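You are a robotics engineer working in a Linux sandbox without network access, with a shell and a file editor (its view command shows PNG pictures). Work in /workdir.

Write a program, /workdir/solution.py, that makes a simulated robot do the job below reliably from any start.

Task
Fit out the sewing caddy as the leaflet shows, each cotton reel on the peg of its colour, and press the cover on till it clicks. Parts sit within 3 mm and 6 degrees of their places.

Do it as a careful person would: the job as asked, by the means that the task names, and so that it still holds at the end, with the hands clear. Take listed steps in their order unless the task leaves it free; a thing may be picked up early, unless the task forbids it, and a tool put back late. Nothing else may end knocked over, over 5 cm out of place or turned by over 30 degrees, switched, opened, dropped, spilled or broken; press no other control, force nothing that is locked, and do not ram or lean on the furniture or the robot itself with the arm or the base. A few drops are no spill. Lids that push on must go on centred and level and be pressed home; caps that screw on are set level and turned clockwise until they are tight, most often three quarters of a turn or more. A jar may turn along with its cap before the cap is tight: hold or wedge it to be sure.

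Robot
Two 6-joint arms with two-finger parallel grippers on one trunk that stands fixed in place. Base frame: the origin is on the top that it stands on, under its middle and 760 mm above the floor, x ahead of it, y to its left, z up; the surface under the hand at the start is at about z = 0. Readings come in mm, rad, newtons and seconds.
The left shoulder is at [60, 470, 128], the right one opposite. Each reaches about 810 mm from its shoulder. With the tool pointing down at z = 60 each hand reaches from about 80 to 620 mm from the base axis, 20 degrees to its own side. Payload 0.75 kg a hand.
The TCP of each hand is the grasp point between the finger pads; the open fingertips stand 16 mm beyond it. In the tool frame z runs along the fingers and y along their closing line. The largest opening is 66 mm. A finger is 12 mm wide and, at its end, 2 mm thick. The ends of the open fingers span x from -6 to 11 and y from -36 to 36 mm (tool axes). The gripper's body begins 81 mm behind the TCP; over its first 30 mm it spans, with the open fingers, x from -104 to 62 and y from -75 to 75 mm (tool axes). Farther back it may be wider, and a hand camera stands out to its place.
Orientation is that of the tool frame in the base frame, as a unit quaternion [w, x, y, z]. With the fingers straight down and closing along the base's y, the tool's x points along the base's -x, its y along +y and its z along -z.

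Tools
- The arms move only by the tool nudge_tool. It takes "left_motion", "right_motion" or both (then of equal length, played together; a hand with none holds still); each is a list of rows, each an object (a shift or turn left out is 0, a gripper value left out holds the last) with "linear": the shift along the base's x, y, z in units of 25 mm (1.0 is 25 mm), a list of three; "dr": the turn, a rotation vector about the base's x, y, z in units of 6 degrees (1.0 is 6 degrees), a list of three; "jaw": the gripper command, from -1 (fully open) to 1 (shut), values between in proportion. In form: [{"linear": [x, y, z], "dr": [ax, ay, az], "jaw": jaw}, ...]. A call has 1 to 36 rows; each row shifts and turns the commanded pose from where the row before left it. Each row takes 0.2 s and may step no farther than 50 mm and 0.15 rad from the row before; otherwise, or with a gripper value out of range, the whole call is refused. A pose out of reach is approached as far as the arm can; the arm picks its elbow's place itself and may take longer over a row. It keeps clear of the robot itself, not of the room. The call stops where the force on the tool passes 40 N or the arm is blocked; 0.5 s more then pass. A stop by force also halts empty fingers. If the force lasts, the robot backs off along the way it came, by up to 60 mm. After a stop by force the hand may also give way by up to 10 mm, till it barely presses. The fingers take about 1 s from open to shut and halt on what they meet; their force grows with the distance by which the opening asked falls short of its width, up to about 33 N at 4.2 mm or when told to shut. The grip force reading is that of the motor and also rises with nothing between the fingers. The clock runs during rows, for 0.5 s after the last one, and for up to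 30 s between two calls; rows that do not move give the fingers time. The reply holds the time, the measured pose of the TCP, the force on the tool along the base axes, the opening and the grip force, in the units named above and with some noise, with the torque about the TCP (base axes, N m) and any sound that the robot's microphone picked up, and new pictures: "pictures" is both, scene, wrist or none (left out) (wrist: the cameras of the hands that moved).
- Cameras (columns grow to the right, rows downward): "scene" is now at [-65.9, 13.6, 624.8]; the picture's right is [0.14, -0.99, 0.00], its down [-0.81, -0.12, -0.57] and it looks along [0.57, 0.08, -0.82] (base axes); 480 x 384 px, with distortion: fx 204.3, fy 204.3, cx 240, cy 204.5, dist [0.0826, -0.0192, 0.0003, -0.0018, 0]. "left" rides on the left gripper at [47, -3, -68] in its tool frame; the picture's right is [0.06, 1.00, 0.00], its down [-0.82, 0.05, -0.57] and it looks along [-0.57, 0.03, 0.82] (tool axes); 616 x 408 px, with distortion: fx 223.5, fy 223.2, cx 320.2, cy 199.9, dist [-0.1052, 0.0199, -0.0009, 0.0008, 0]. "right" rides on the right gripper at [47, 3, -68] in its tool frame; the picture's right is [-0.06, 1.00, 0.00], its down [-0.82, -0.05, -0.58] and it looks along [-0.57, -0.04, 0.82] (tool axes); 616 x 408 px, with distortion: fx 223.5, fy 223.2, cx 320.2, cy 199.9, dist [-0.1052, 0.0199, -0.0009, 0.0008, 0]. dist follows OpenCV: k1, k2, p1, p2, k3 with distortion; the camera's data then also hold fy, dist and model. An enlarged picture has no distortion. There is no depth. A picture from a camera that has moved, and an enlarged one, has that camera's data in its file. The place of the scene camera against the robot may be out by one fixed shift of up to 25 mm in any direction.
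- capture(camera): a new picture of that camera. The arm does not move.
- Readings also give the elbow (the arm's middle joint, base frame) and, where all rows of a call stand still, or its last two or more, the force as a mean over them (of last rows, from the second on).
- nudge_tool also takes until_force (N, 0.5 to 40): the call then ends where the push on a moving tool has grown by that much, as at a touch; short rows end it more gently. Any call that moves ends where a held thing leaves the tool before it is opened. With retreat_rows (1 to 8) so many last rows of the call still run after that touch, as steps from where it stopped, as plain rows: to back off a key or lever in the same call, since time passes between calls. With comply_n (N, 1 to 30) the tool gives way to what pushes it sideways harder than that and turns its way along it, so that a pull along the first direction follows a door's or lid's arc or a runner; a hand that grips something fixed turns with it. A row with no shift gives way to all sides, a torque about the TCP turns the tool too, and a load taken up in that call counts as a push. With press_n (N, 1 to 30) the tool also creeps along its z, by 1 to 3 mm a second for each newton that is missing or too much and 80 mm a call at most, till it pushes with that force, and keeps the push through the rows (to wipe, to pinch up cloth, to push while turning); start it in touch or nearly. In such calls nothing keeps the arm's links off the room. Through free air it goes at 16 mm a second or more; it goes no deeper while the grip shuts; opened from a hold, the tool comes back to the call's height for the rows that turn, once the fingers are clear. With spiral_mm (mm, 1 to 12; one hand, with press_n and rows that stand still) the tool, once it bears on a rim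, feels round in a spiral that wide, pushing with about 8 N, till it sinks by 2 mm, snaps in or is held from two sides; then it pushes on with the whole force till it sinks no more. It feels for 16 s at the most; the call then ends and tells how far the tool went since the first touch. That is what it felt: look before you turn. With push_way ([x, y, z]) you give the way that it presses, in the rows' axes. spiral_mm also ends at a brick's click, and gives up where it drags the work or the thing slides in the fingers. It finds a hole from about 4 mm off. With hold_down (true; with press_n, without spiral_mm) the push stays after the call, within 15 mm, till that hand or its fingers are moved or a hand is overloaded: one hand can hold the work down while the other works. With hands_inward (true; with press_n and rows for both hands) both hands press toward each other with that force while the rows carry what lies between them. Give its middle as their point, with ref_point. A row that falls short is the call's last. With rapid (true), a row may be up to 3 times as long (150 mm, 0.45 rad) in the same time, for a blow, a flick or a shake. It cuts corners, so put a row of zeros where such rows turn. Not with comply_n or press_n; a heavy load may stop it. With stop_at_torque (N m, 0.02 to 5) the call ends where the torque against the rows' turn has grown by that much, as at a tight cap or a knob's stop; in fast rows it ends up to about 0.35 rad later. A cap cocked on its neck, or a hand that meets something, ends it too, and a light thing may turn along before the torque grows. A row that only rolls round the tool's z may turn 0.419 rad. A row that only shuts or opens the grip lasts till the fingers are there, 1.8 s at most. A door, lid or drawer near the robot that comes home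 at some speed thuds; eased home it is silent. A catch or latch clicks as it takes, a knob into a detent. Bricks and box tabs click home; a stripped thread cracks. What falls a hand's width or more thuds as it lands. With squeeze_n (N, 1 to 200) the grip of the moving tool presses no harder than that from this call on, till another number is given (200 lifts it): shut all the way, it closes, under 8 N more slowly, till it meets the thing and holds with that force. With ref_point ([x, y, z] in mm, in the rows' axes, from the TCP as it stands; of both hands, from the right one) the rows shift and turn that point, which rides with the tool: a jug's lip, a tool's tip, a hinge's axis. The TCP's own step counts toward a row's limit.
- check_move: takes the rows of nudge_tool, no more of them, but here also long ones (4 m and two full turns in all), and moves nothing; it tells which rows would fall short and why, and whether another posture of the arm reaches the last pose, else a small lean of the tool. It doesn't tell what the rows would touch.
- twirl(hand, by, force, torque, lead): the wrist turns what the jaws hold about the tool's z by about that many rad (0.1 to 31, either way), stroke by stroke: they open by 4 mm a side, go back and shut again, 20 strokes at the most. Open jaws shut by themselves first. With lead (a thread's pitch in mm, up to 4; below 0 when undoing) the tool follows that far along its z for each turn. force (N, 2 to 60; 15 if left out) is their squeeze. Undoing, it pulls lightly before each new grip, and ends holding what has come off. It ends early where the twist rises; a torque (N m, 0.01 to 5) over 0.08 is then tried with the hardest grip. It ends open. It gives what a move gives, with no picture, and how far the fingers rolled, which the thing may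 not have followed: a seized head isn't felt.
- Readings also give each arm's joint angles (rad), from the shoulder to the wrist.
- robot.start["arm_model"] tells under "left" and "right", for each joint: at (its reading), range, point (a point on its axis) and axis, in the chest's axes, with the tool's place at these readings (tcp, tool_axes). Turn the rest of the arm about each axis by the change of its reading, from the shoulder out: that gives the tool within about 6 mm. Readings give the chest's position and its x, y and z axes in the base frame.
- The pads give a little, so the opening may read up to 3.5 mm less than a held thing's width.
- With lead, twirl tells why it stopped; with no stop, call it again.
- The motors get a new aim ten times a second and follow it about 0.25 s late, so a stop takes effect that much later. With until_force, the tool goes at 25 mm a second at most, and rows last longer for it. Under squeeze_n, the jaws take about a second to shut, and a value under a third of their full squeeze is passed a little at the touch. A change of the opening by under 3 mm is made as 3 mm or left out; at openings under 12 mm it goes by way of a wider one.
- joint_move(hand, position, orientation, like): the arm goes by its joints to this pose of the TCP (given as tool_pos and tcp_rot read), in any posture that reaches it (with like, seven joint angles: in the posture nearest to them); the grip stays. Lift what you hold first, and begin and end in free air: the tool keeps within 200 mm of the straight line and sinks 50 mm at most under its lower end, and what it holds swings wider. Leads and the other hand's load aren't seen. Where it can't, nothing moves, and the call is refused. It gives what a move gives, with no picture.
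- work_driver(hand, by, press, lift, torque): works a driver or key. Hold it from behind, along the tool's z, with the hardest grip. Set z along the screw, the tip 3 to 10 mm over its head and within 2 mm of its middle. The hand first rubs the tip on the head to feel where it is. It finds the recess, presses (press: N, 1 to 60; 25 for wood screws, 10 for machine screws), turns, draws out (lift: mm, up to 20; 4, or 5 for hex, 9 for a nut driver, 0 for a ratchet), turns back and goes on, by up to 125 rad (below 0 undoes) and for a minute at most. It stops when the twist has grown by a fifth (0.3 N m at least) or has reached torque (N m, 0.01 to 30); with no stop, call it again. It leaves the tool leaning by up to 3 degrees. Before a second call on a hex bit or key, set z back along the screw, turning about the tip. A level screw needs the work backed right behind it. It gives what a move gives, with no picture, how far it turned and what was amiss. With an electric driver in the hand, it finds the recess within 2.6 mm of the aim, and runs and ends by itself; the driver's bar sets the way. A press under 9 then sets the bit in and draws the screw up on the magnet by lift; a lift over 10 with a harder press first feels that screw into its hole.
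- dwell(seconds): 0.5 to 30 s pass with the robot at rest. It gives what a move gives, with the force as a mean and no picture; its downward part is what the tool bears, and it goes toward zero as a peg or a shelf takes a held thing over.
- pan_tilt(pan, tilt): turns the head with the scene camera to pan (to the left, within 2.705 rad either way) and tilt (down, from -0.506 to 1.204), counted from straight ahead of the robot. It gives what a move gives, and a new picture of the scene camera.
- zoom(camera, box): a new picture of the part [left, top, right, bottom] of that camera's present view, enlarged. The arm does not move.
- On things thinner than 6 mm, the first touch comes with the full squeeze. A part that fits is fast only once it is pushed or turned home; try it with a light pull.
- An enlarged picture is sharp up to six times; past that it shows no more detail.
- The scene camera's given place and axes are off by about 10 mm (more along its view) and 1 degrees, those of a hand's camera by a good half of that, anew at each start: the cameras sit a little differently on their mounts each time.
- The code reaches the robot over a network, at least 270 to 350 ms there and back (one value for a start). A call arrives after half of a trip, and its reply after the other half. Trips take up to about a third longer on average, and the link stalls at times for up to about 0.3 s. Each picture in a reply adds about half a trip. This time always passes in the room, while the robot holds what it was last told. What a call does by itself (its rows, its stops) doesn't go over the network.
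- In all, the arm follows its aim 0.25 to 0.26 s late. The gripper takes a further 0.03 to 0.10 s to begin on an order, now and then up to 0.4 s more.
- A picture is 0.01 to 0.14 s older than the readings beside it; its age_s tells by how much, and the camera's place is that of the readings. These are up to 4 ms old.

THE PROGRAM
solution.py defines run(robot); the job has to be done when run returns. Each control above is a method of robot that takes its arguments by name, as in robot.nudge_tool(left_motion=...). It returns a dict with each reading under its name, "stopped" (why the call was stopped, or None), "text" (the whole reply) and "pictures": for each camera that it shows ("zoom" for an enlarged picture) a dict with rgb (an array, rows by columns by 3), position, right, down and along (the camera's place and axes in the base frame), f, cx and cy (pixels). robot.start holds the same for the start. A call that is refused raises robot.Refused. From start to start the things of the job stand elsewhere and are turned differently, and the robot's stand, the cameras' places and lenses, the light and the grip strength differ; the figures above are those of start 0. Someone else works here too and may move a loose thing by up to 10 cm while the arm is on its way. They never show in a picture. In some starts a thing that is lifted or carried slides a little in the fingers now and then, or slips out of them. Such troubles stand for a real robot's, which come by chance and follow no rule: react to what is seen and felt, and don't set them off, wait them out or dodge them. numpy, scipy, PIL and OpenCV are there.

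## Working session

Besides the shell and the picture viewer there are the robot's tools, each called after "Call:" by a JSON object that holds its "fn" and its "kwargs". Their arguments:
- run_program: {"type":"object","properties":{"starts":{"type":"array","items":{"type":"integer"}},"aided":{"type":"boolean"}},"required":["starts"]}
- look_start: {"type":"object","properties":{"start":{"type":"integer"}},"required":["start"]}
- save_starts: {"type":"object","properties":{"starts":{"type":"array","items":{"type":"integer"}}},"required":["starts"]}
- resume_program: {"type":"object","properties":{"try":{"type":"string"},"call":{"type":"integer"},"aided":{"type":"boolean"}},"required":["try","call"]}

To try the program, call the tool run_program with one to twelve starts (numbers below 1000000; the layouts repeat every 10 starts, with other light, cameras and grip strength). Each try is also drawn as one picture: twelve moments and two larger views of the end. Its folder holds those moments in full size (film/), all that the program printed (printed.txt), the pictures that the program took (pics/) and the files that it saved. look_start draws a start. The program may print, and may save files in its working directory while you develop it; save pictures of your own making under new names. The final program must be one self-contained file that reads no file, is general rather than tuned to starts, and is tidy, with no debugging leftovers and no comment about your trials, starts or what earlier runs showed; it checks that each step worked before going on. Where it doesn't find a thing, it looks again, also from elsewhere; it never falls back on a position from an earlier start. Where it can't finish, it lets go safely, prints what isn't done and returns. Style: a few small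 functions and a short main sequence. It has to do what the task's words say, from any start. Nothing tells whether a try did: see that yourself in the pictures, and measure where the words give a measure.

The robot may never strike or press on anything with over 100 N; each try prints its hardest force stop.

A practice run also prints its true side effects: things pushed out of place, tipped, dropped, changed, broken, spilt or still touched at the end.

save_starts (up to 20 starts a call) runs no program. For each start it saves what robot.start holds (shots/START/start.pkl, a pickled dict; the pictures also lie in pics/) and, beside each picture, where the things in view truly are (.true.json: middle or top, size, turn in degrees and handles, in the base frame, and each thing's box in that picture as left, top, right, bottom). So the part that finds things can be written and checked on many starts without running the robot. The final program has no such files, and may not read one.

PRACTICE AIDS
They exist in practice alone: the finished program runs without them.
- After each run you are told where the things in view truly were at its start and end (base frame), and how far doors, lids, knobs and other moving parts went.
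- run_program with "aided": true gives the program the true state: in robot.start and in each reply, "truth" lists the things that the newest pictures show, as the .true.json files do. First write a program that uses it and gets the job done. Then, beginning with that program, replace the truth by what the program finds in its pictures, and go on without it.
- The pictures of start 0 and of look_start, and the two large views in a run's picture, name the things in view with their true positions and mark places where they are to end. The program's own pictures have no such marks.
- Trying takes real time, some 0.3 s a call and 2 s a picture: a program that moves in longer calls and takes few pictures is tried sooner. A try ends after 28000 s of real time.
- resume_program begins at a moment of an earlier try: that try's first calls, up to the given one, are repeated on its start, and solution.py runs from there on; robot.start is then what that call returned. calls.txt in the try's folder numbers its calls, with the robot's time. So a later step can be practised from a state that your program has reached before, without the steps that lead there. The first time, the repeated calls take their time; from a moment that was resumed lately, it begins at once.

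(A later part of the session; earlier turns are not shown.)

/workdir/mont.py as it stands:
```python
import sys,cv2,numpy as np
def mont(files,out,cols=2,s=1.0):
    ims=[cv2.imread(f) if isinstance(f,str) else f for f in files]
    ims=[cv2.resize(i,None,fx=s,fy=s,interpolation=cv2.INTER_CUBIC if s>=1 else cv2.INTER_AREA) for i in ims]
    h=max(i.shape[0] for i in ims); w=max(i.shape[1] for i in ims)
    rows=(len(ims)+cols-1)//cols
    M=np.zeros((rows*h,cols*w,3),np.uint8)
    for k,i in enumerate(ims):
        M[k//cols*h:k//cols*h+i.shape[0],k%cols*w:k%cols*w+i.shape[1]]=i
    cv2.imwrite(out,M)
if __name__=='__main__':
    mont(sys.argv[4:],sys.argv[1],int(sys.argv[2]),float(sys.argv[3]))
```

View /workdir/v/a.png

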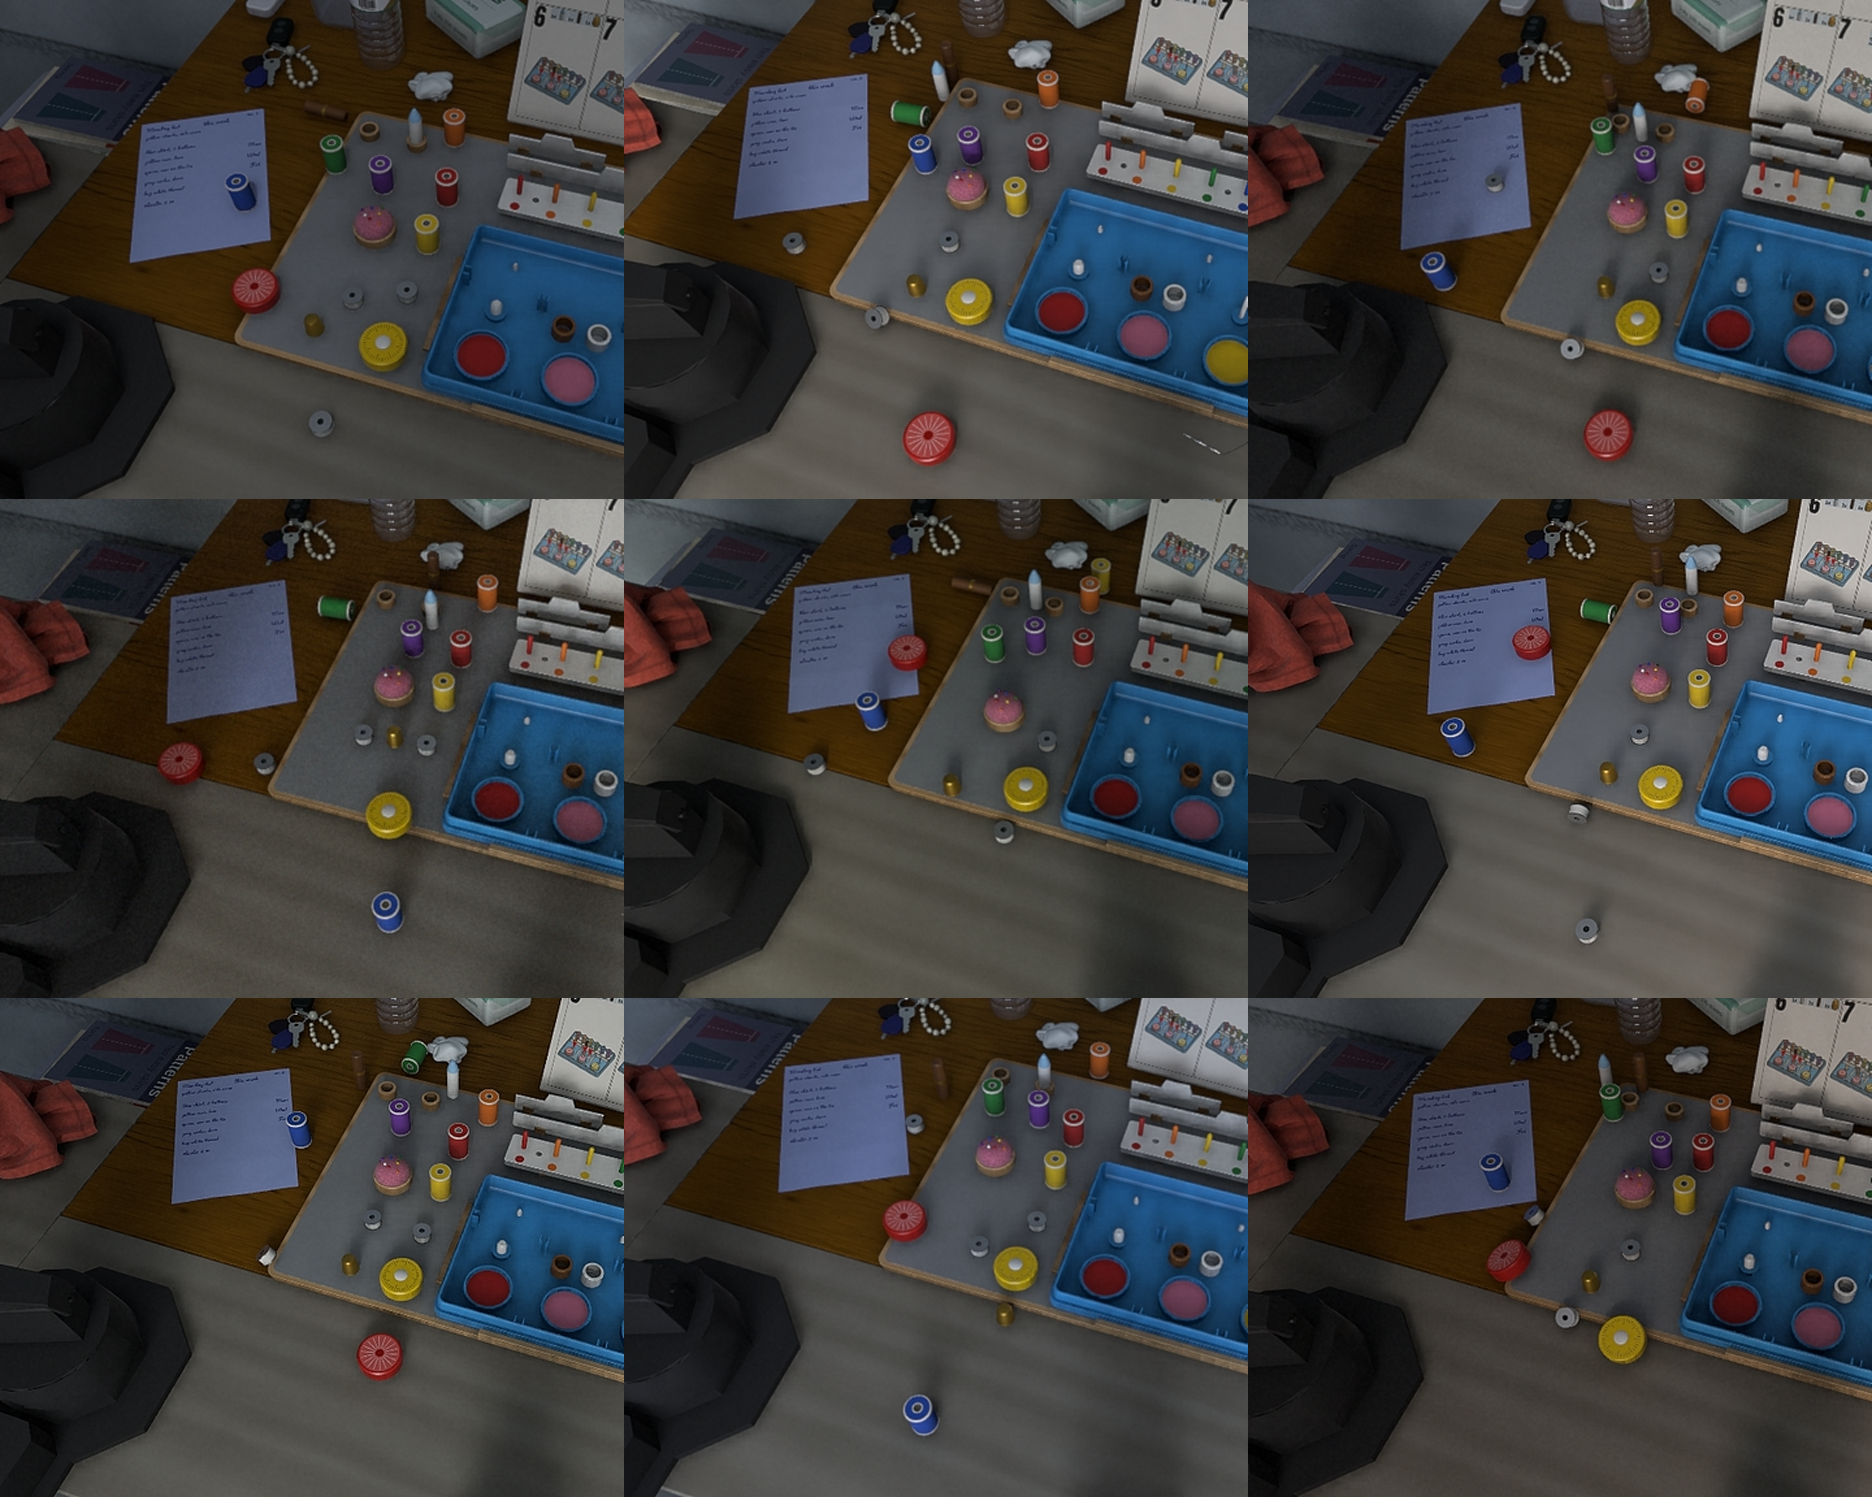

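View /workdir/v/b.png

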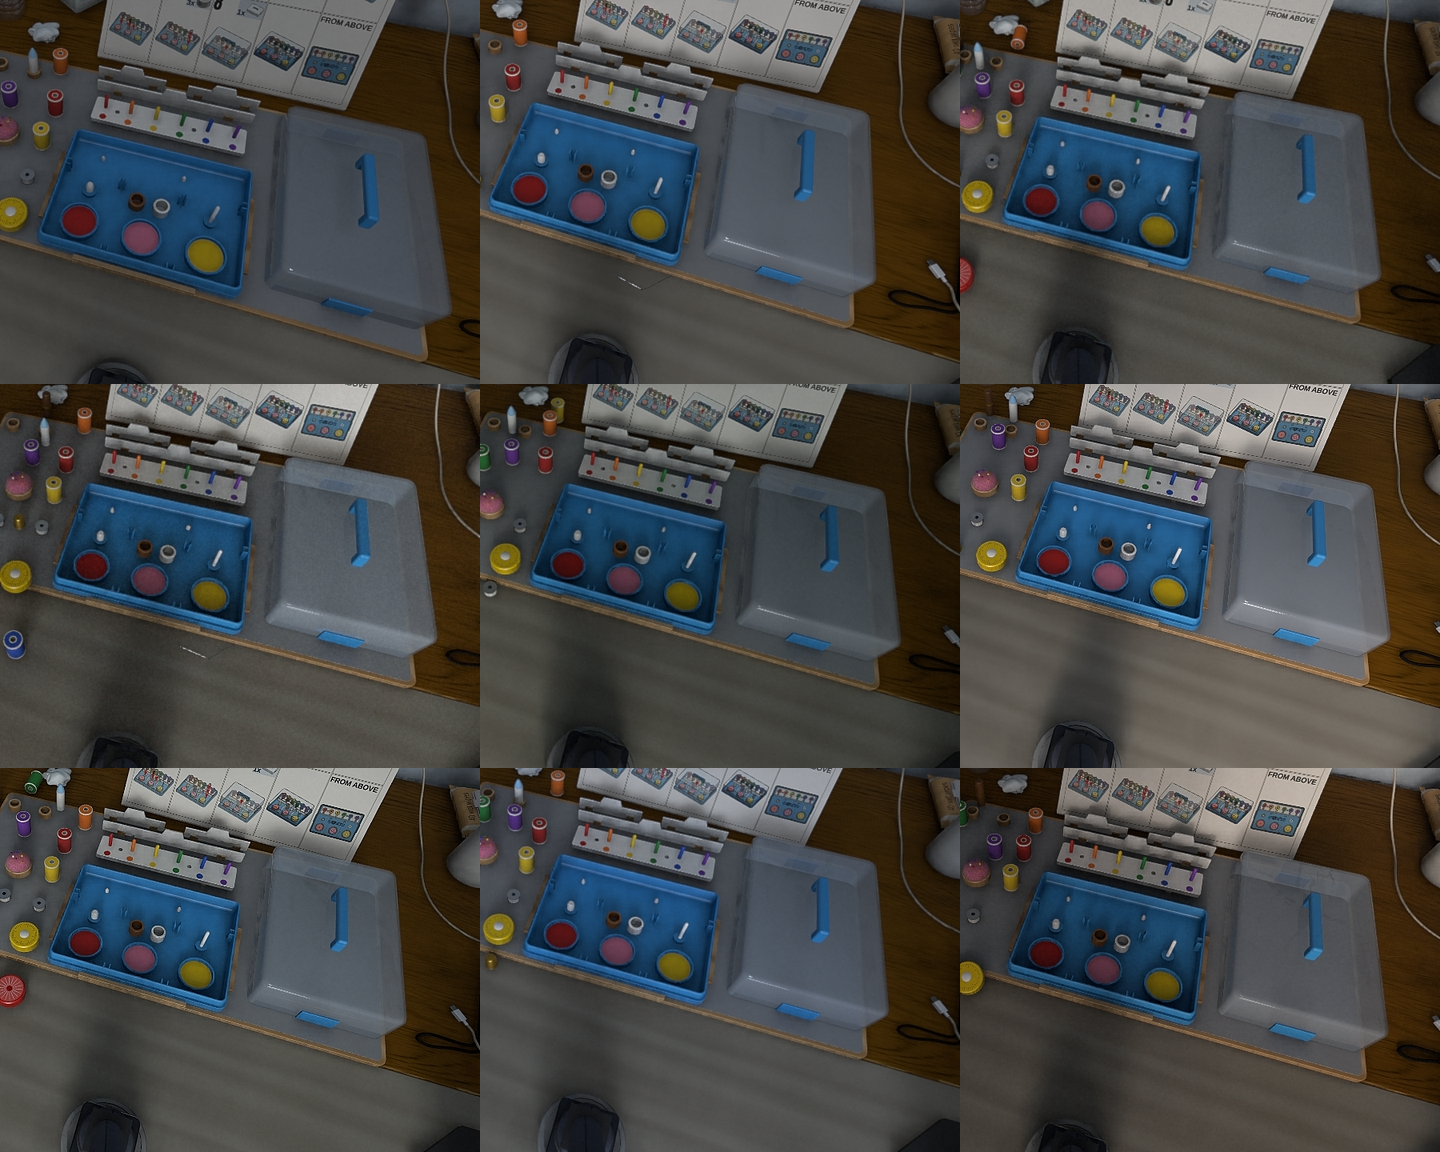

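```bash
cd /workdir; cat > solution.py <<'E'
import numpy as np, os, time, pickle
from scipy.spatial.transform import Rotation as Ro
np.set_printoptions(precision=1,suppress=True)
def run(robot):
    s=robot.start
    print(os.getcwd(), os.listdir('.'), os.path.exists('/workdir/mont.py'))
    print(s['truth'] if not isinstance(s['truth'],dict) else {k:len(v) for k,v in s['truth'].items()})
    c=np.array(s['left_tool_pos'])
    def go(d,n=1,**k):
        nonlocal c
        t=time.time()
        r=robot.nudge_tool(left_motion=[{'linear':list(np.array(d)/25/n)}]*n,**k)
        c=c+d
        q=r['left_tcp_rot']; R=Ro.from_quat([*q[1:],q[0]])*Ro.from_quat([0,1,0,0]).inv()
        print(d,'err',np.array(r['left_tool_pos'])-c,'rot',np.degrees(R.as_rotvec()),'F',r['left_force'],r['clock'],'%.2f'%(time.time()-t))
        return r
    go([0,0,0]);go([0,0,0]);go([0,-150,-80],8);go([0,0,0]);go([0,0,0],5)
    for i in range(8): go([1,0,0])
    for i in range(8): go([-1,0,0])
    for i in range(8): go([0,0,1])
    for i in range(8): go([0,0,-1])
    for i in range(6): go([0,1,0])
    r=go([0,0,0],pictures='wrist')
    print(r['text'])
    print(r['truth'])
E
```

```text
(no output)
```

Call:
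{"fn": "run_program", "kwargs": {"starts": [0], "aided": true}}

```text
start 0: the program ran to its end; ended at 52 s after 44 calls; force stops 0; side effects: none; picture: runs/005_start0/film.png
truly, at the start (base frame, mm): reel rack middle [458.0, 15.0, 35.0], turned -90.0 degrees; red cotton reel middle [442.0, 192.0, 29.0], turned -90.0 degrees; orange cotton reel middle [507.0, 223.0, 29.0], turned 43.0 degrees; yellow cotton reel middle [375.0, 192.0, 29.0], turned -90.0 degrees; green cotton reel middle [481.0, 375.0, 12.0], turned -177.0 degrees; blue cotton reel middle [103.0, 253.0, 20.0], turned 7.0 degrees; purple cotton reel middle [442.0, 252.0, 29.0], turned -90.0 degrees; long divider middle [510.0, 15.0, 27.0], turned -90.0 degrees; short divider middle [540.0, 90.0, 27.0], turned -90.0 degrees; short divider middle [540.0, -60.0, 27.0], turned -90.0 degrees; needle wheel middle [391.0, 382.0, 9.0], turned -170.0 degrees; tape measure middle [245.0, 192.0, 18.0], turned -90.0 degrees; pin cushion middle [366.0, 247.0, 25.0], turned 162.0 degrees; brass thimble middle [245.0, 252.0, 20.0], turned -90.0 degrees; white bobbin middle [235.0, 412.0, 6.0], turned -21.0 degrees; white bobbin middle [306.0, 228.0, 15.0], turned 15.0 degrees
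truly, at the end (base frame, mm): reel rack middle [458.0, 15.0, 35.0], turned -90.0 degrees; red cotton reel middle [442.0, 192.0, 29.0], turned -90.0 degrees; orange cotton reel middle [507.0, 223.0, 29.0], turned 43.0 degrees; yellow cotton reel middle [375.0, 192.0, 29.0], turned -90.0 degrees; green cotton reel middle [481.0, 375.0, 12.0], turned -177.0 degrees; blue cotton reel middle [103.0, 253.0, 20.0], turned 7.0 degrees; purple cotton reel middle [442.0, 252.0, 29.0], turned -90.0 degrees; long divider middle [510.0, 15.0, 27.0], turned -90.0 degrees; short divider middle [540.0, 90.0, 27.0], turned -90.0 degrees; short divider middle [540.0, -60.0, 27.0], turned -90.0 degrees; needle wheel middle [391.0, 382.0, 9.0], turned -170.0 degrees; tape measure middle [245.0, 192.0, 18.0], turned -90.0 degrees; pin cushion middle [366.0, 247.0, 25.0], turned 162.0 degrees; brass thimble middle [245.0, 252.0, 20.0], turned -90.0 degrees; white bobbin middle [235.0, 412.0, 6.0], turned -21.0 degrees; white bobbin middle [306.0, 228.0, 15.0], turned 15.0 degrees
3, 0.0, 1.731, 0.003, 1.494, 0.003]
right_elbow: [101.0, -470.0, 430.9]
left joints allow a turn about the tool's z of: [3.84, -2.094]
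chest position: [-0.1, -0.0, 128.0]
chest axes: [[1.0, 0.0, 0.0], [0.0, 1.0, 0.0], [0.0, 0.0, 1.0]]
head pan, tilt: [0.143, 0.96]
[{'name': 'reel rack', 'centre': [458.0, 15.0, 35.0], 'size': [236.0, 46.0, 36.0], 'yaw': -90.0, 'tilt': 0, 'foot_top_z': [17.0, 53.0]}, {'name': 'red cotton reel', 'centre': [442.0, 192.0, 29.0], 'size': [25.0, 24.0, 40.0], 'yaw': -90.0, 'tilt': 0, 'foot_top_z': [9.0, 49.0]}, {'name': 'orange cotton reel', 'centre': [507.0, 223.0, 29.0], 'size': [25.0, 24.0, 40.0], 'yaw': 43.0, 'tilt': 0, 'foot_top_z': [9.0, 49.0]}, {'name': 'yellow cotton reel', 'centre': [375.0, 192.0, 29.0], 'size': [25.0, 24.0, 40.0], 'yaw': -90.0, 'tilt': 0, 'foot_top_z': [9.0, 49.0]}, {'name': 'green cotton reel', 'centre': [481.0, 375.0, 12.0], 'size': [25.0, 24.0, 40.0], 'yaw': -177.0, 'tilt': 90, 'foot_top_z': [-4.0, 27.0]}, {'name': 'blue cotton reel', 'centre': [103.0, 253.0, 20.0], 'size': [25.0, 24.0, 40.0], 'yaw': 7.0, 'tilt': 0, 'foot_top_z': [0.0, 40.0]}, {'name': 'purple cotton reel', 'centre': [442.0, 252.0, 29.0], 'size': [25.0, 24.0, 40.0], 'yaw': -90.0, 'tilt': 0, 'foot_top_z': [9.0, 49.0]}, {'name': 'long divider', 'centre': [510.0, 15.0, 27.0], 'size': [252.0, 3.0, 35.0], 'yaw': -90.0, 'tilt': 0, 'foot_top_z': [9.0, 44.0]}, {'name': 'short divider', 'centre': [540.0, 90.0, 27.0], 'size': [114.0, 3.0, 35.0], 'yaw': -90.0, 'tilt': 0, 'foot_top_z': [9.0, 44.0]}, {'name': 'short divider', 'centre': [540.0, -60.0, 27.0], 'size': [114.0, 3.0, 35.0], 'yaw': -90.0, 'tilt': 0, 'foot_top_z': [9.0, 44.0]}, {'name': 'needle wheel', 'centre': [391.0, 382.0, 9.0], 'size': [46.0, 46.0, 17.0], 'yaw': -170.0, 'tilt': 0, 'foot_top_z': [0.0, 17.0]}, {'name': 'tape measure', 'centre': [245.0, 192.0, 18.0], 'size': [46.0, 46.0, 17.0], 'yaw': -90.0, 'tilt': 0, 'foot_top_z':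 [9.0, 26.0]}, {'name': 'pin cushion', 'centre': [366.0, 247.0, 25.0], 'size': [46.0, 46.0, 32.0], 'yaw': 162.0, 'tilt': 0, 'foot_top_z': [9.0, 42.0]}, {'name': 'brass thimble', 'centre': [245.0, 252.0, 20.0], 'size': [18.0, 17.0, 22.0], 'yaw': -90.0, 'tilt': 0, 'foot_top_z': [9.0, 31.0]}, {'name': 'white bobbin', 'centre': [235.0, 412.0, 6.0], 'size': [20.0, 19.0, 12.0], 'yaw': -21.0, 'tilt': 0, 'foot_top_z': [0.0, 12.0]}, {'name': 'white bobbin', 'centre': [306.0, 228.0, 15.0], 'size': [20.0, 19.0, 12.0], 'yaw': 15.0, 'tilt': 0, 'foot_top_z': [9.0, 21.0]}]
```

```bash
cd /workdir; ls runs/005*/pics
```

```text
000_left.json
000_left.png
000_right.json
000_right.png
000_scene.json
000_scene.png
053_left.json
053_left.png
```

```bash
cd /workdir; cut -c1-200 runs/005*/printed.txt | head -58
```

```text
/workdir/runs/005_start0 ['.link', 'solution.py', 'printed.txt', 'pics'] True
[{'name': 'reel rack', 'centre': [458.0, 15.0, 35.0], 'size': [236.0, 46.0, 36.0], 'yaw': -90.0, 'tilt': 0, 'foot_top_z': [17.0, 53.0]}, {'name': 'red cotton reel', 'centre': [442.0, 192.0, 29.0], 'si
[0, 0, 0] err [ 0.1 -0.1  0. ] rot [ 0.6  0.7 -0.2] F [0.4, 0.4, 1.0] 0.9 0.39
[0, 0, 0] err [ 0.1 -0.1  0. ] rot [ 0.6  0.7 -0.2] F [-0.3, -0.4, 0.8] 2.1 0.38
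[0, -150, -80] err [ 1.2  5.  -0.5] rot [ 1.   0.7 -0.3] F [-3.2, 6.2, -2.1] 4.6 0.86
[0, 0, 0] err [ 1.5  4.4 -0.6] rot [ 1.   0.7 -0.3] F [-3.0, 5.7, -2.2] 5.7 0.37
[0, 0, 0] err [ 1.6  4.2 -0.4] rot [ 1.   0.6 -0.3] F [-3.3, 4.8, -2.0] 7.6 0.74
[1, 0, 0] err [ 0.9  3.8 -1. ] rot [ 1.   0.7 -0.3] F [-3.7, 5.4, -2.3] 8.7 0.30
[1, 0, 0] err [ 0.   3.7 -0.9] rot [ 1.   0.6 -0.3] F [-3.7, 5.5, -1.7] 9.8 0.31
[1, 0, 0] err [-0.6  2.8 -1.9] rot [ 1.   0.7 -0.3] F [-4.4, 5.1, -1.5] 10.9 0.30
[1, 0, 0] err [-1.1  2.  -1.5] rot [ 0.9  0.6 -0.3] F [-4.7, 6.4, -1.6] 11.9 0.64
[1, 0, 0] err [-1.7  1.5 -1.2] rot [ 0.9  0.6 -0.3] F [-3.9, 5.8, -2.4] 13.1 0.33
[1, 0, 0] err [-2.7  1.3 -1.3] rot [ 0.9  0.5 -0.3] F [-3.6, 6.3, -1.7] 14.1 0.32
[1, 0, 0] err [-3.1  0.7 -1. ] rot [ 0.9  0.6 -0.3] F [-4.6, 6.3, -3.0] 15.2 0.33
[1, 0, 0] err [-4.   0.6 -0.7] rot [ 0.9  0.6 -0.3] F [-5.6, 6.3, -1.8] 16.4 0.34
[-1, 0, 0] err [-2.8  0.5 -0.7] rot [ 0.9  0.5 -0.3] F [-2.7, 3.5, -0.3] 17.5 0.62
[-1, 0, 0] err [-1.7  0.4 -0.7] rot [ 0.8  0.5 -0.3] F [-3.5, 3.2, 0.2] 18.8 0.37
[-1, 0, 0] err [-0.1 -0.2 -0.8] rot [ 0.7  0.5 -0.3] F [3.0, -1.9, 2.5] 20.1 0.35
[-1, 0, 0] err [ 0.8 -0.1 -1.4] rot [ 0.7  0.5 -0.3] F [2.7, -2.7, 1.8] 21.2 0.29
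[-1, 0, 0] err [ 1.2  0.7 -2.7] rot [ 0.9  0.6 -0.3] F [4.2, -3.5, 2.3] 22.3 0.31
[-1, 0, 0] err [ 1.5  0.4 -3.8] rot [ 1.   0.6 -0.2] F [3.5, -4.1, 2.5] 23.5 0.70
[-1, 0, 0] err [ 1.5  0.7 -4.7] rot [ 1.1  0.8 -0.2] F [4.3, -5.6, 1.5] 24.6 0.39
[-1, 0, 0] err [ 2.3  0.8 -4.7] rot [ 1.1  0.8 -0.2] F [4.7, -4.7, 2.2] 25.7 0.34
[0, 0, 1] err [ 1.5  0.3 -5.8] rot [ 1.1  0.8 -0.2] F [3.4, -3.2, 0.4] 26.8 0.33
[0, 0, 1] err [ 1.3  0.3 -6.8] rot [ 1.1  0.8 -0.3] F [3.3, -4.4, 1.9] 28.0 0.36
[0, 0, 1] err [ 0.8  0.9 -7.8] rot [ 1.4  0.9 -0.2] F [2.4, -0.3, -1.4] 29.2 0.72
[0, 0, 1] err [ 0.2  1.4 -8.4] rot [ 1.5  1.  -0.2] F [0.9, -0.6, -1.8] 30.3 0.32
[0, 0, 1] err [-0.1  1.8 -9.2] rot [ 1.6  1.  -0.2] F [0.0, 0.7, -3.3] 31.3 0.32
[0, 0, 1] err [ 0.2  1.3 -7.7] rot [ 1.5  1.  -0.2] F [-1.5, 2.4, -2.4] 32.4 0.33
[0, 0, 1] err [ 0.1  1.4 -8.4] rot [ 1.5  1.  -0.2] F [-0.6, 2.1, -3.2] 33.5 0.30
[0, 0, 1] err [-0.3  1.4 -8.3] rot [ 1.5  1.  -0.2] F [-0.8, 2.0, -3.6] 34.7 0.68
[0, 0, -1] err [ 0.3  0.9 -7. ] rot [ 1.4  0.9 -0.2] F [1.9, -1.4, 0.7] 35.7 0.34
[0, 0, -1] err [ 0.7  0.4 -6. ] rot [ 1.1  0.8 -0.2] F [1.7, -2.2, 0.5] 36.9 0.33
[0, 0, -1] err [ 0.8  0.  -5.2] rot [ 1.1  0.7 -0.2] F [3.4, -5.1, 2.2] 38.0 0.38
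[0, 0, -1] err [ 0.7  0.1 -4.3] rot [ 1.1  0.7 -0.2] F [3.8, -5.4, 2.2] 39.0 0.36
[0, 0, -1] err [ 0.7  0.  -3.5] rot [ 1.1  0.7 -0.2] F [3.9, -4.0, 2.5] 40.2 0.58
[0, 0, -1] err [ 0.7  0.2 -3.8] rot [ 1.1  0.7 -0.2] F [3.9, -5.4, 2.9] 41.2 0.33
[0, 0, -1] err [ 0.7  0.1 -3.9] rot [ 1.1  0.7 -0.2] F [3.7, -4.3, 2.2] 42.5 0.36
[0, 0, -1] err [ 0.8 -0.2 -3. ] rot [ 1.   0.6 -0.3] F [3.4, -2.6, 1.6] 43.5 0.33
[0, 1, 0] err [ 0.6 -1.  -3.6] rot [ 1.   0.6 -0.3] F [4.0, -3.9, 3.2] 44.6 0.33
[0, 1, 0] err [-0.4 -0.7 -6.7] rot [ 1.3  0.8 -0.3] F [4.5, -6.0, 2.1] 45.8 0.59
[0, 1, 0] err [-0.5 -1.5 -6.7] rot [ 1.3  0.9 -0.3] F [4.8, -5.9, 0.9] 46.9 0.36
[0, 1, 0] err [-0.8 -1.9 -7. ] rot [ 1.4  0.9 -0.2] F [4.9, -7.5, 1.9] 48.1 0.34
[0, 1, 0] err [-0.9 -2.8 -7. ] rot [ 1.4  0.9 -0.2] F [4.2, -7.1, 1.6] 49.2 0.34
[0, 1, 0] err [-1.1 -3.4 -7.2] rot [ 1.4  0.9 -0.2] F [5.1, -7.6, 1.3] 50.4 0.32
[0, 0, 0] err [-1.  -3.4 -7.2] rot [ 1.4  0.9 -0.2] F [4.4, -6.5, 1.8] 51.4 1.15
clock: 51.4
left_tool_pos: [313.8, 128.6, 193.3]
left_tcp_rot: [-0.008, 0.002, 1.0, 0.012]
left_force: [4.4, -6.5, 1.8]
left_mean force: [4.66, -7.07, 1.51]
left_wrist_torque: [0.01, 0.02, 0.06]
left_gripper_width: 65.9
left_grasp_force: 0.0
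left_joint angles: [0.932, 0.248, 0.0, 1.361, -0.002, 1.562, 0.927]
left_elbow: [138.0, 365.0, 404.0]
right_tool_pos: [394.8, -470.3, 202.0]
right_tcp_rot: [-0.01, 0.003, 1.0, 0.002]
```

```bash
cd /workdir
cat > dev.py <<'E'
import numpy as np, pickle, time, cv2
from scipy.spatial.transform import Rotation as Ro
np.set_printoptions(precision=1,suppress=True,linewidth=170)
def quatR(q): return Ro.from_quat([*q[1:],q[0]]).as_matrix()
def rv(v): return Ro.from_rotvec(v).as_matrix()
def lg(R): return Ro.from_matrix(R).as_rotvec()
DOWN=np.diag([-1.,1,-1])
def ori(yaw=0,lean=0,roll=0):
    return rv([0,0,np.radians(yaw)])@rv([0,-np.radians(lean),0])@rv([np.radians(roll),0,0])@DOWN
LOG=[]
class Arm:
    def __init__(s,robot,side):
        s.robot,s.side=robot,side; s.r=robot.start
        s.p=np.array(s.r[side+'_tool_pos']); s.R=quatR(s.r[side+'_tcp_rot'])
    def go(s,p,R=None,step=25,jaw=None,still=0,**k):
        R=s.R if R is None else R
        d=np.array(p,float)-s.p; w=lg(R@s.R.T)
        n=int(max(1,np.ceil(np.linalg.norm(d)/step),np.ceil(np.linalg.norm(w)/0.14)))
        rows=[{'linear':list(d/n/25),'dr':list(np.degrees(w)/n/6)} for i in range(n)]+[{}]*still
        if jaw is not None: rows[0]=dict(rows[0],jaw=jaw)
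        s.r=s.robot.nudge_tool(**{s.side+'_motion':rows},**k)
        s.p=np.array(p,float); s.R=R
        LOG.append(dict(side=s.side,p=s.p,R=s.R,r={a:b for a,b in s.r.items() if a!='truth'}))
        if s.r['stopped']: print('STOP',s.r['stopped'])
        return s.r
    def zoom(s,box,cam=None):
        z=s.robot.zoom(camera=cam or s.side,box=box)
        LOG[-1].setdefault('zooms',[]).append(z['pictures']['zoom'])
        return z['pictures']['zoom']
def save(robot): pickle.dump((robot.start,LOG),open('log.pkl','wb'))
E
cat > solution.py <<'E'
import sys; sys.path.insert(0,'/workdir')
from dev import *
def run(robot):
    L,R=Arm(robot,'left'),Arm(robot,'right')
    t=time.time()
    R.go([330,-300,250],ori(30))
    L.go([330,100,200],ori(0))
    robot.zoom(camera='scene',box=[170,70,310,190])
    R.go([300,-200,230],ori(90,45),pictures='wrist')
    L.go([330,100,200],ori(0),jaw=1,still=5)
    R.go([300,-200,230],ori(90,45),pictures='wrist')
    R.zoom([160,50,460,250])
    L.go([330,100,200],ori(-90),jaw=-1,still=5)
    R.go([300,-200,230],ori(90,45),pictures='wrist')
    R.zoom([160,50,460,250])
    robot.zoom(camera='scene',box=[170,70,310,190])
    R.go([330,-350,250],ori(0))
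    print(time.time()-t)
    for p,o in (([360,60,130],ori(0)),([330,30,130],ori(-60)),([400,60,130],ori(-90)),([300,60,130],ori(-130)),([450,100,120],ori(-20)),([350,60,200],ori(-30,-20))):
        L.go(p,o,pictures='wrist',still=2)
        for b in ([0,0,308,204],[308,0,616,204],[154,0,462,204],[154,150,462,354]): L.zoom(b)
    print(time.time()-t)
    save(robot)
E
```

```text
(no output)
```

Call:
{"fn": "run_program", "kwargs": {"starts": [0]}}

```text
start 0: the program ran to its end; ended at 56 s after 42 calls; force stops 0; side effects: none; picture: runs/006_start0/film.png
truly, at the start (base frame, mm): reel rack middle [458.0, 15.0, 35.0], turned -90.0 degrees; red cotton reel middle [442.0, 192.0, 29.0], turned -90.0 degrees; orange cotton reel middle [507.0, 223.0, 29.0], turned 43.0 degrees; yellow cotton reel middle [375.0, 192.0, 29.0], turned -90.0 degrees; green cotton reel middle [481.0, 375.0, 12.0], turned -177.0 degrees; blue cotton reel middle [103.0, 253.0, 20.0], turned 7.0 degrees; purple cotton reel middle [442.0, 252.0, 29.0], turned -90.0 degrees; long divider middle [510.0, 15.0, 27.0], turned -90.0 degrees; short divider middle [540.0, 90.0, 27.0], turned -90.0 degrees; short divider middle [540.0, -60.0, 27.0], turned -90.0 degrees; needle wheel middle [391.0, 382.0, 9.0], turned -170.0 degrees; tape measure middle [245.0, 192.0, 18.0], turned -90.0 degrees; pin cushion middle [366.0, 247.0, 25.0], turned 162.0 degrees; brass thimble middle [245.0, 252.0, 20.0], turned -90.0 degrees; white bobbin middle [235.0, 412.0, 6.0], turned -21.0 degrees; white bobbin middle [306.0, 228.0, 15.0], turned 15.0 degrees
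truly, at the end (base frame, mm): reel rack middle [458.0, 15.0, 35.0], turned -90.0 degrees; red cotton reel middle [442.0, 192.0, 29.0], turned -90.0 degrees; orange cotton reel middle [507.0, 223.0, 29.0], turned 43.0 degrees; yellow cotton reel middle [375.0, 192.0, 29.0], turned -90.0 degrees; green cotton reel middle [481.0, 375.0, 12.0], turned -177.0 degrees; blue cotton reel middle [103.0, 253.0, 20.0], turned 7.0 degrees; purple cotton reel middle [442.0, 252.0, 29.0], turned -90.0 degrees; long divider middle [510.0, 15.0, 27.0], turned -90.0 degrees; short divider middle [540.0, 90.0, 27.0], turned -90.0 degrees; short divider middle [540.0, -60.0, 27.0], turned -90.0 degrees; needle wheel middle [391.0, 382.0, 9.0], turned -170.0 degrees; tape measure middle [245.0, 192.0, 18.0], turned -90.0 degrees; pin cushion middle [366.0, 247.0, 25.0], turned 162.0 degrees; brass thimble middle [245.0, 252.0, 20.0], turned -90.0 degrees; white bobbin middle [235.0, 412.0, 6.0], turned -21.0 degrees; white bobbin middle [306.0, 228.0, 15.0], turned 15.0 degrees
9.515362977981567
29.374984979629517
```

```bash
cd /workdir; ls runs/006*/pics | grep png | tr '\n' ' '
```

```text
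000_left.png 000_right.png 000_scene.png 003_zoom.png 005_right.png 008_right.png 009_zoom.png 012_right.png 013_zoom.png 014_zoom.png 017_left.png 018_zoom.png 019_zoom.png 020_zoom.png 022_zoom.png 023_left.png 024_zoom.png 025_zoom.png 026_zoom.png 028_zoom.png 029_left.png 030_zoom.png 031_zoom.png 032_zoom.png 033_zoom.png 035_left.png 036_zoom.png 037_zoom.png 038_zoom.png 039_zoom.png 040_left.png 042_zoom.png 043_zoom.png 044_zoom.png 045_zoom.png 046_left.png 047_zoom.png 049_zoom.png 050_zoom.png 051_zoom.png 
```

```bash
cd /workdir; P=runs/006_start0/pics; python3 mont.py v/a.png 3 1 $P/003_zoom.png $P/005_right.png $P/009_zoom.png $P/012_right.png $P/013_zoom.png $P/014_zoom.png;  python3 mont.py v/b.png 3 1 $P/0[1-5]?_left.png
```

```text
(no output)
```

View /workdir/v/a.png

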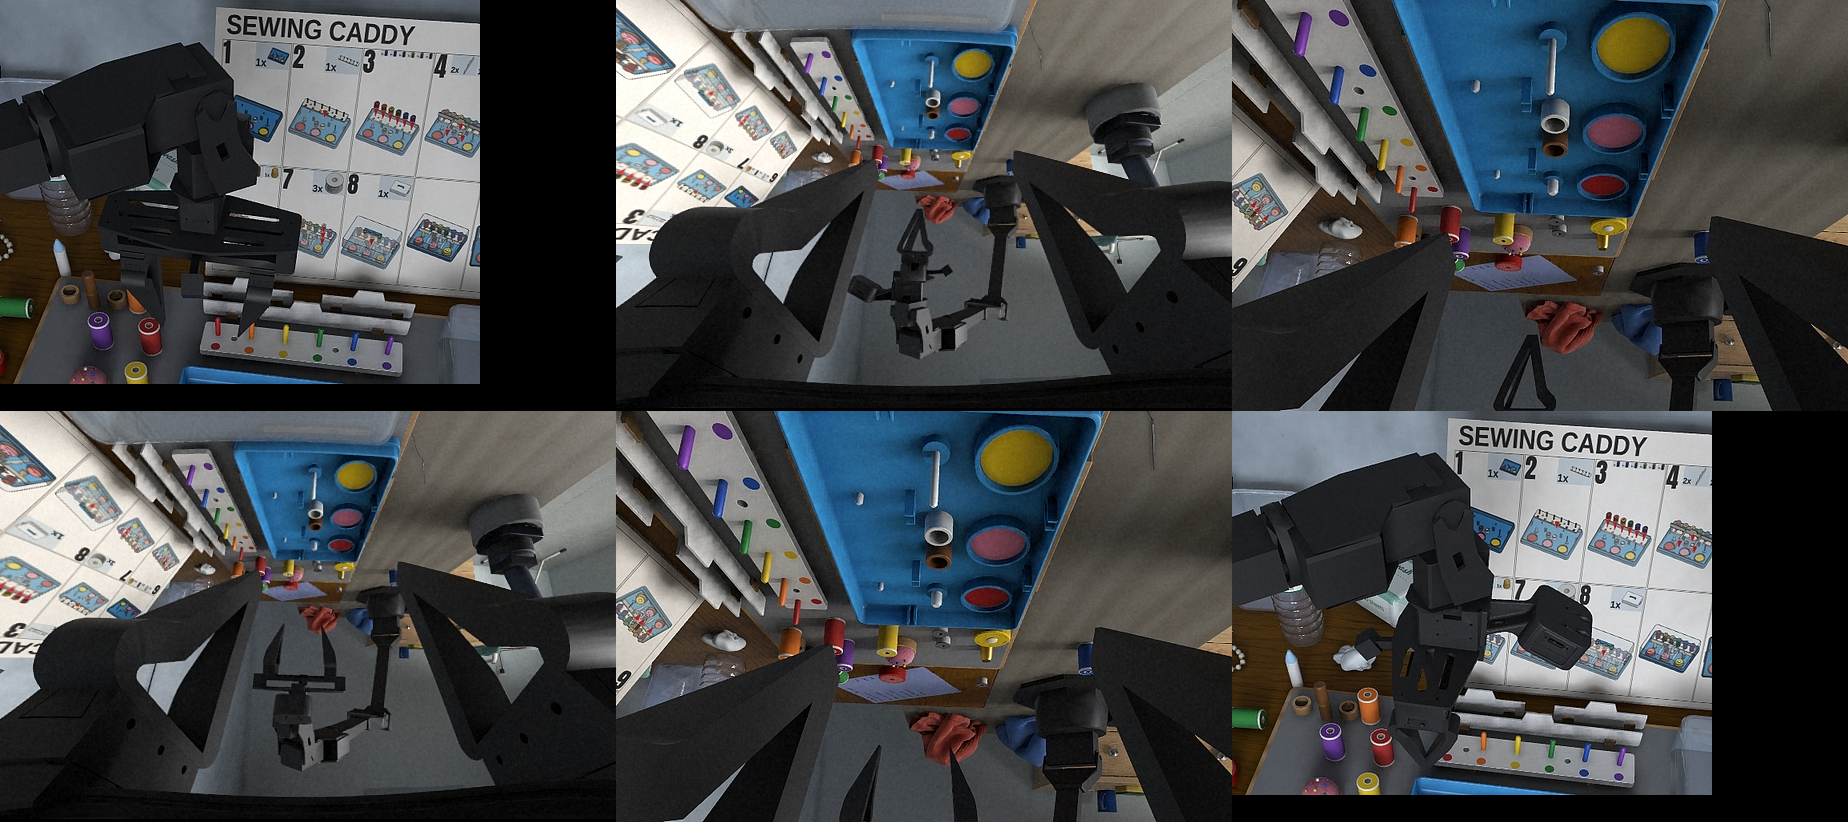

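View /workdir/v/b.png

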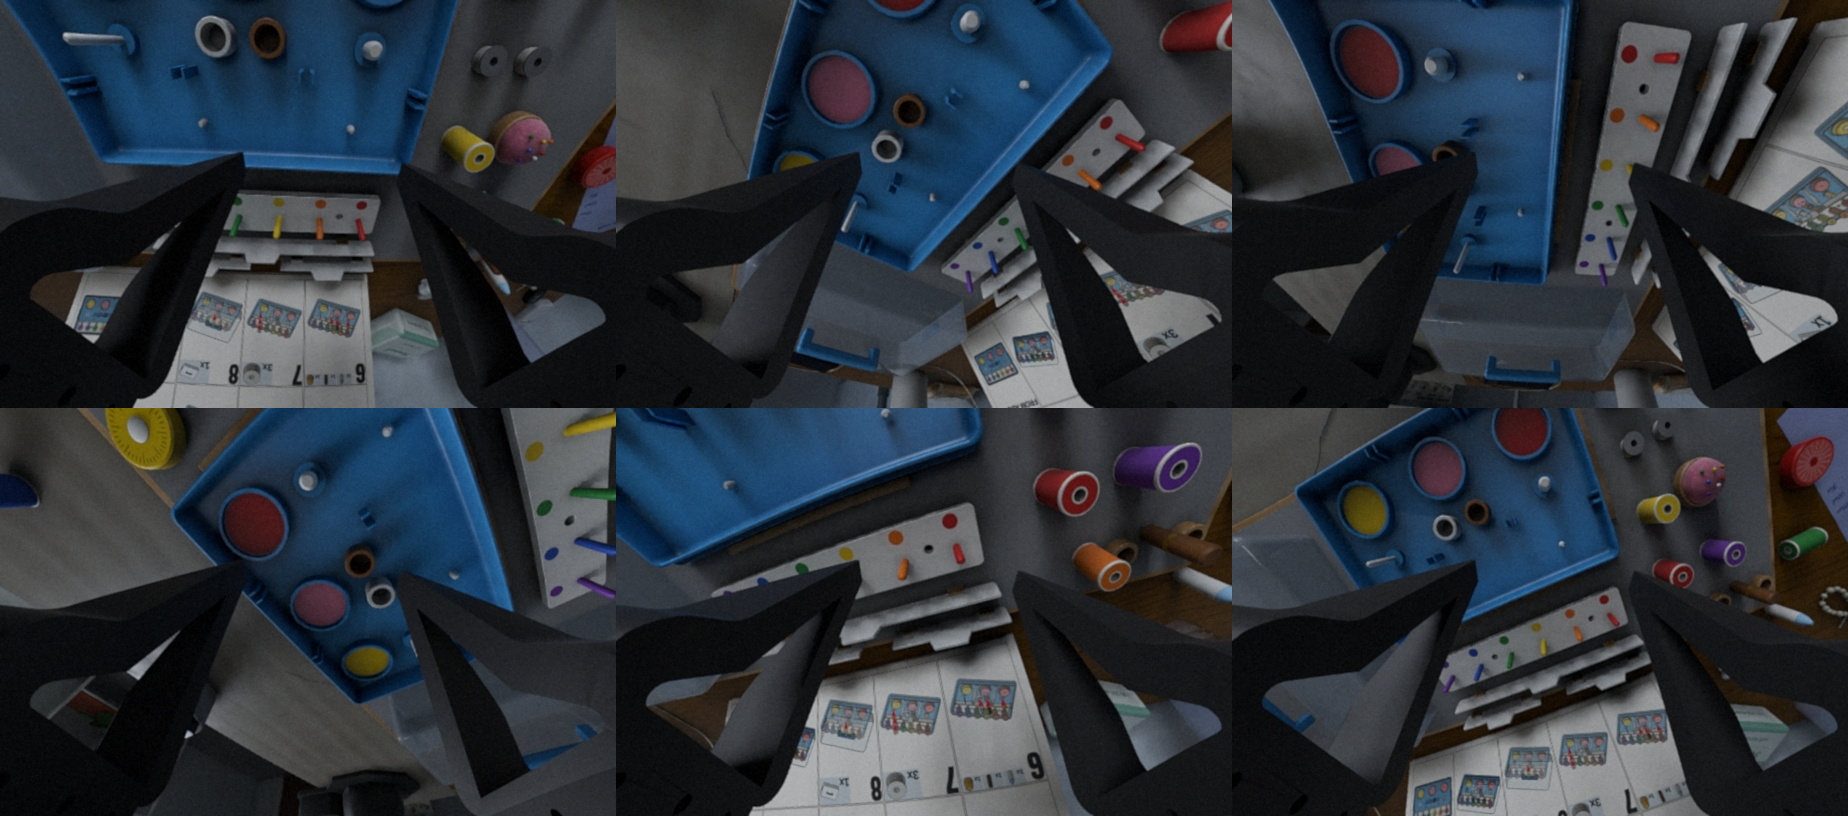

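```bash
cd /workdir; P=runs/006_start0/pics; python3 - <<'E'
import cv2,numpy as np
from mont import mont
P='runs/006_start0/pics/'
ims=[np.clip((cv2.imread(P+f'{n:03d}_zoom.png')/255.)**0.7*300,0,255).astype(np.uint8) for n in (18,19,24,26,30,31,36,38,43)]
print(ims[0].shape)
mont(ims,'v/a.png',3,1)
E
cat $P/018_zoom.json
```

```text
(411, 616, 3)
{"position": [311.5, 61.2, 196.4], "right": [-0.0631, 0.9979, 0.0129], "down": [0.8164, 0.0443, 0.5758], "along": [0.5739, 0.0469, -0.8175], "f": 381.2, "cx": 636.8, "cy": 394.8, "age_s": 0.091}
```

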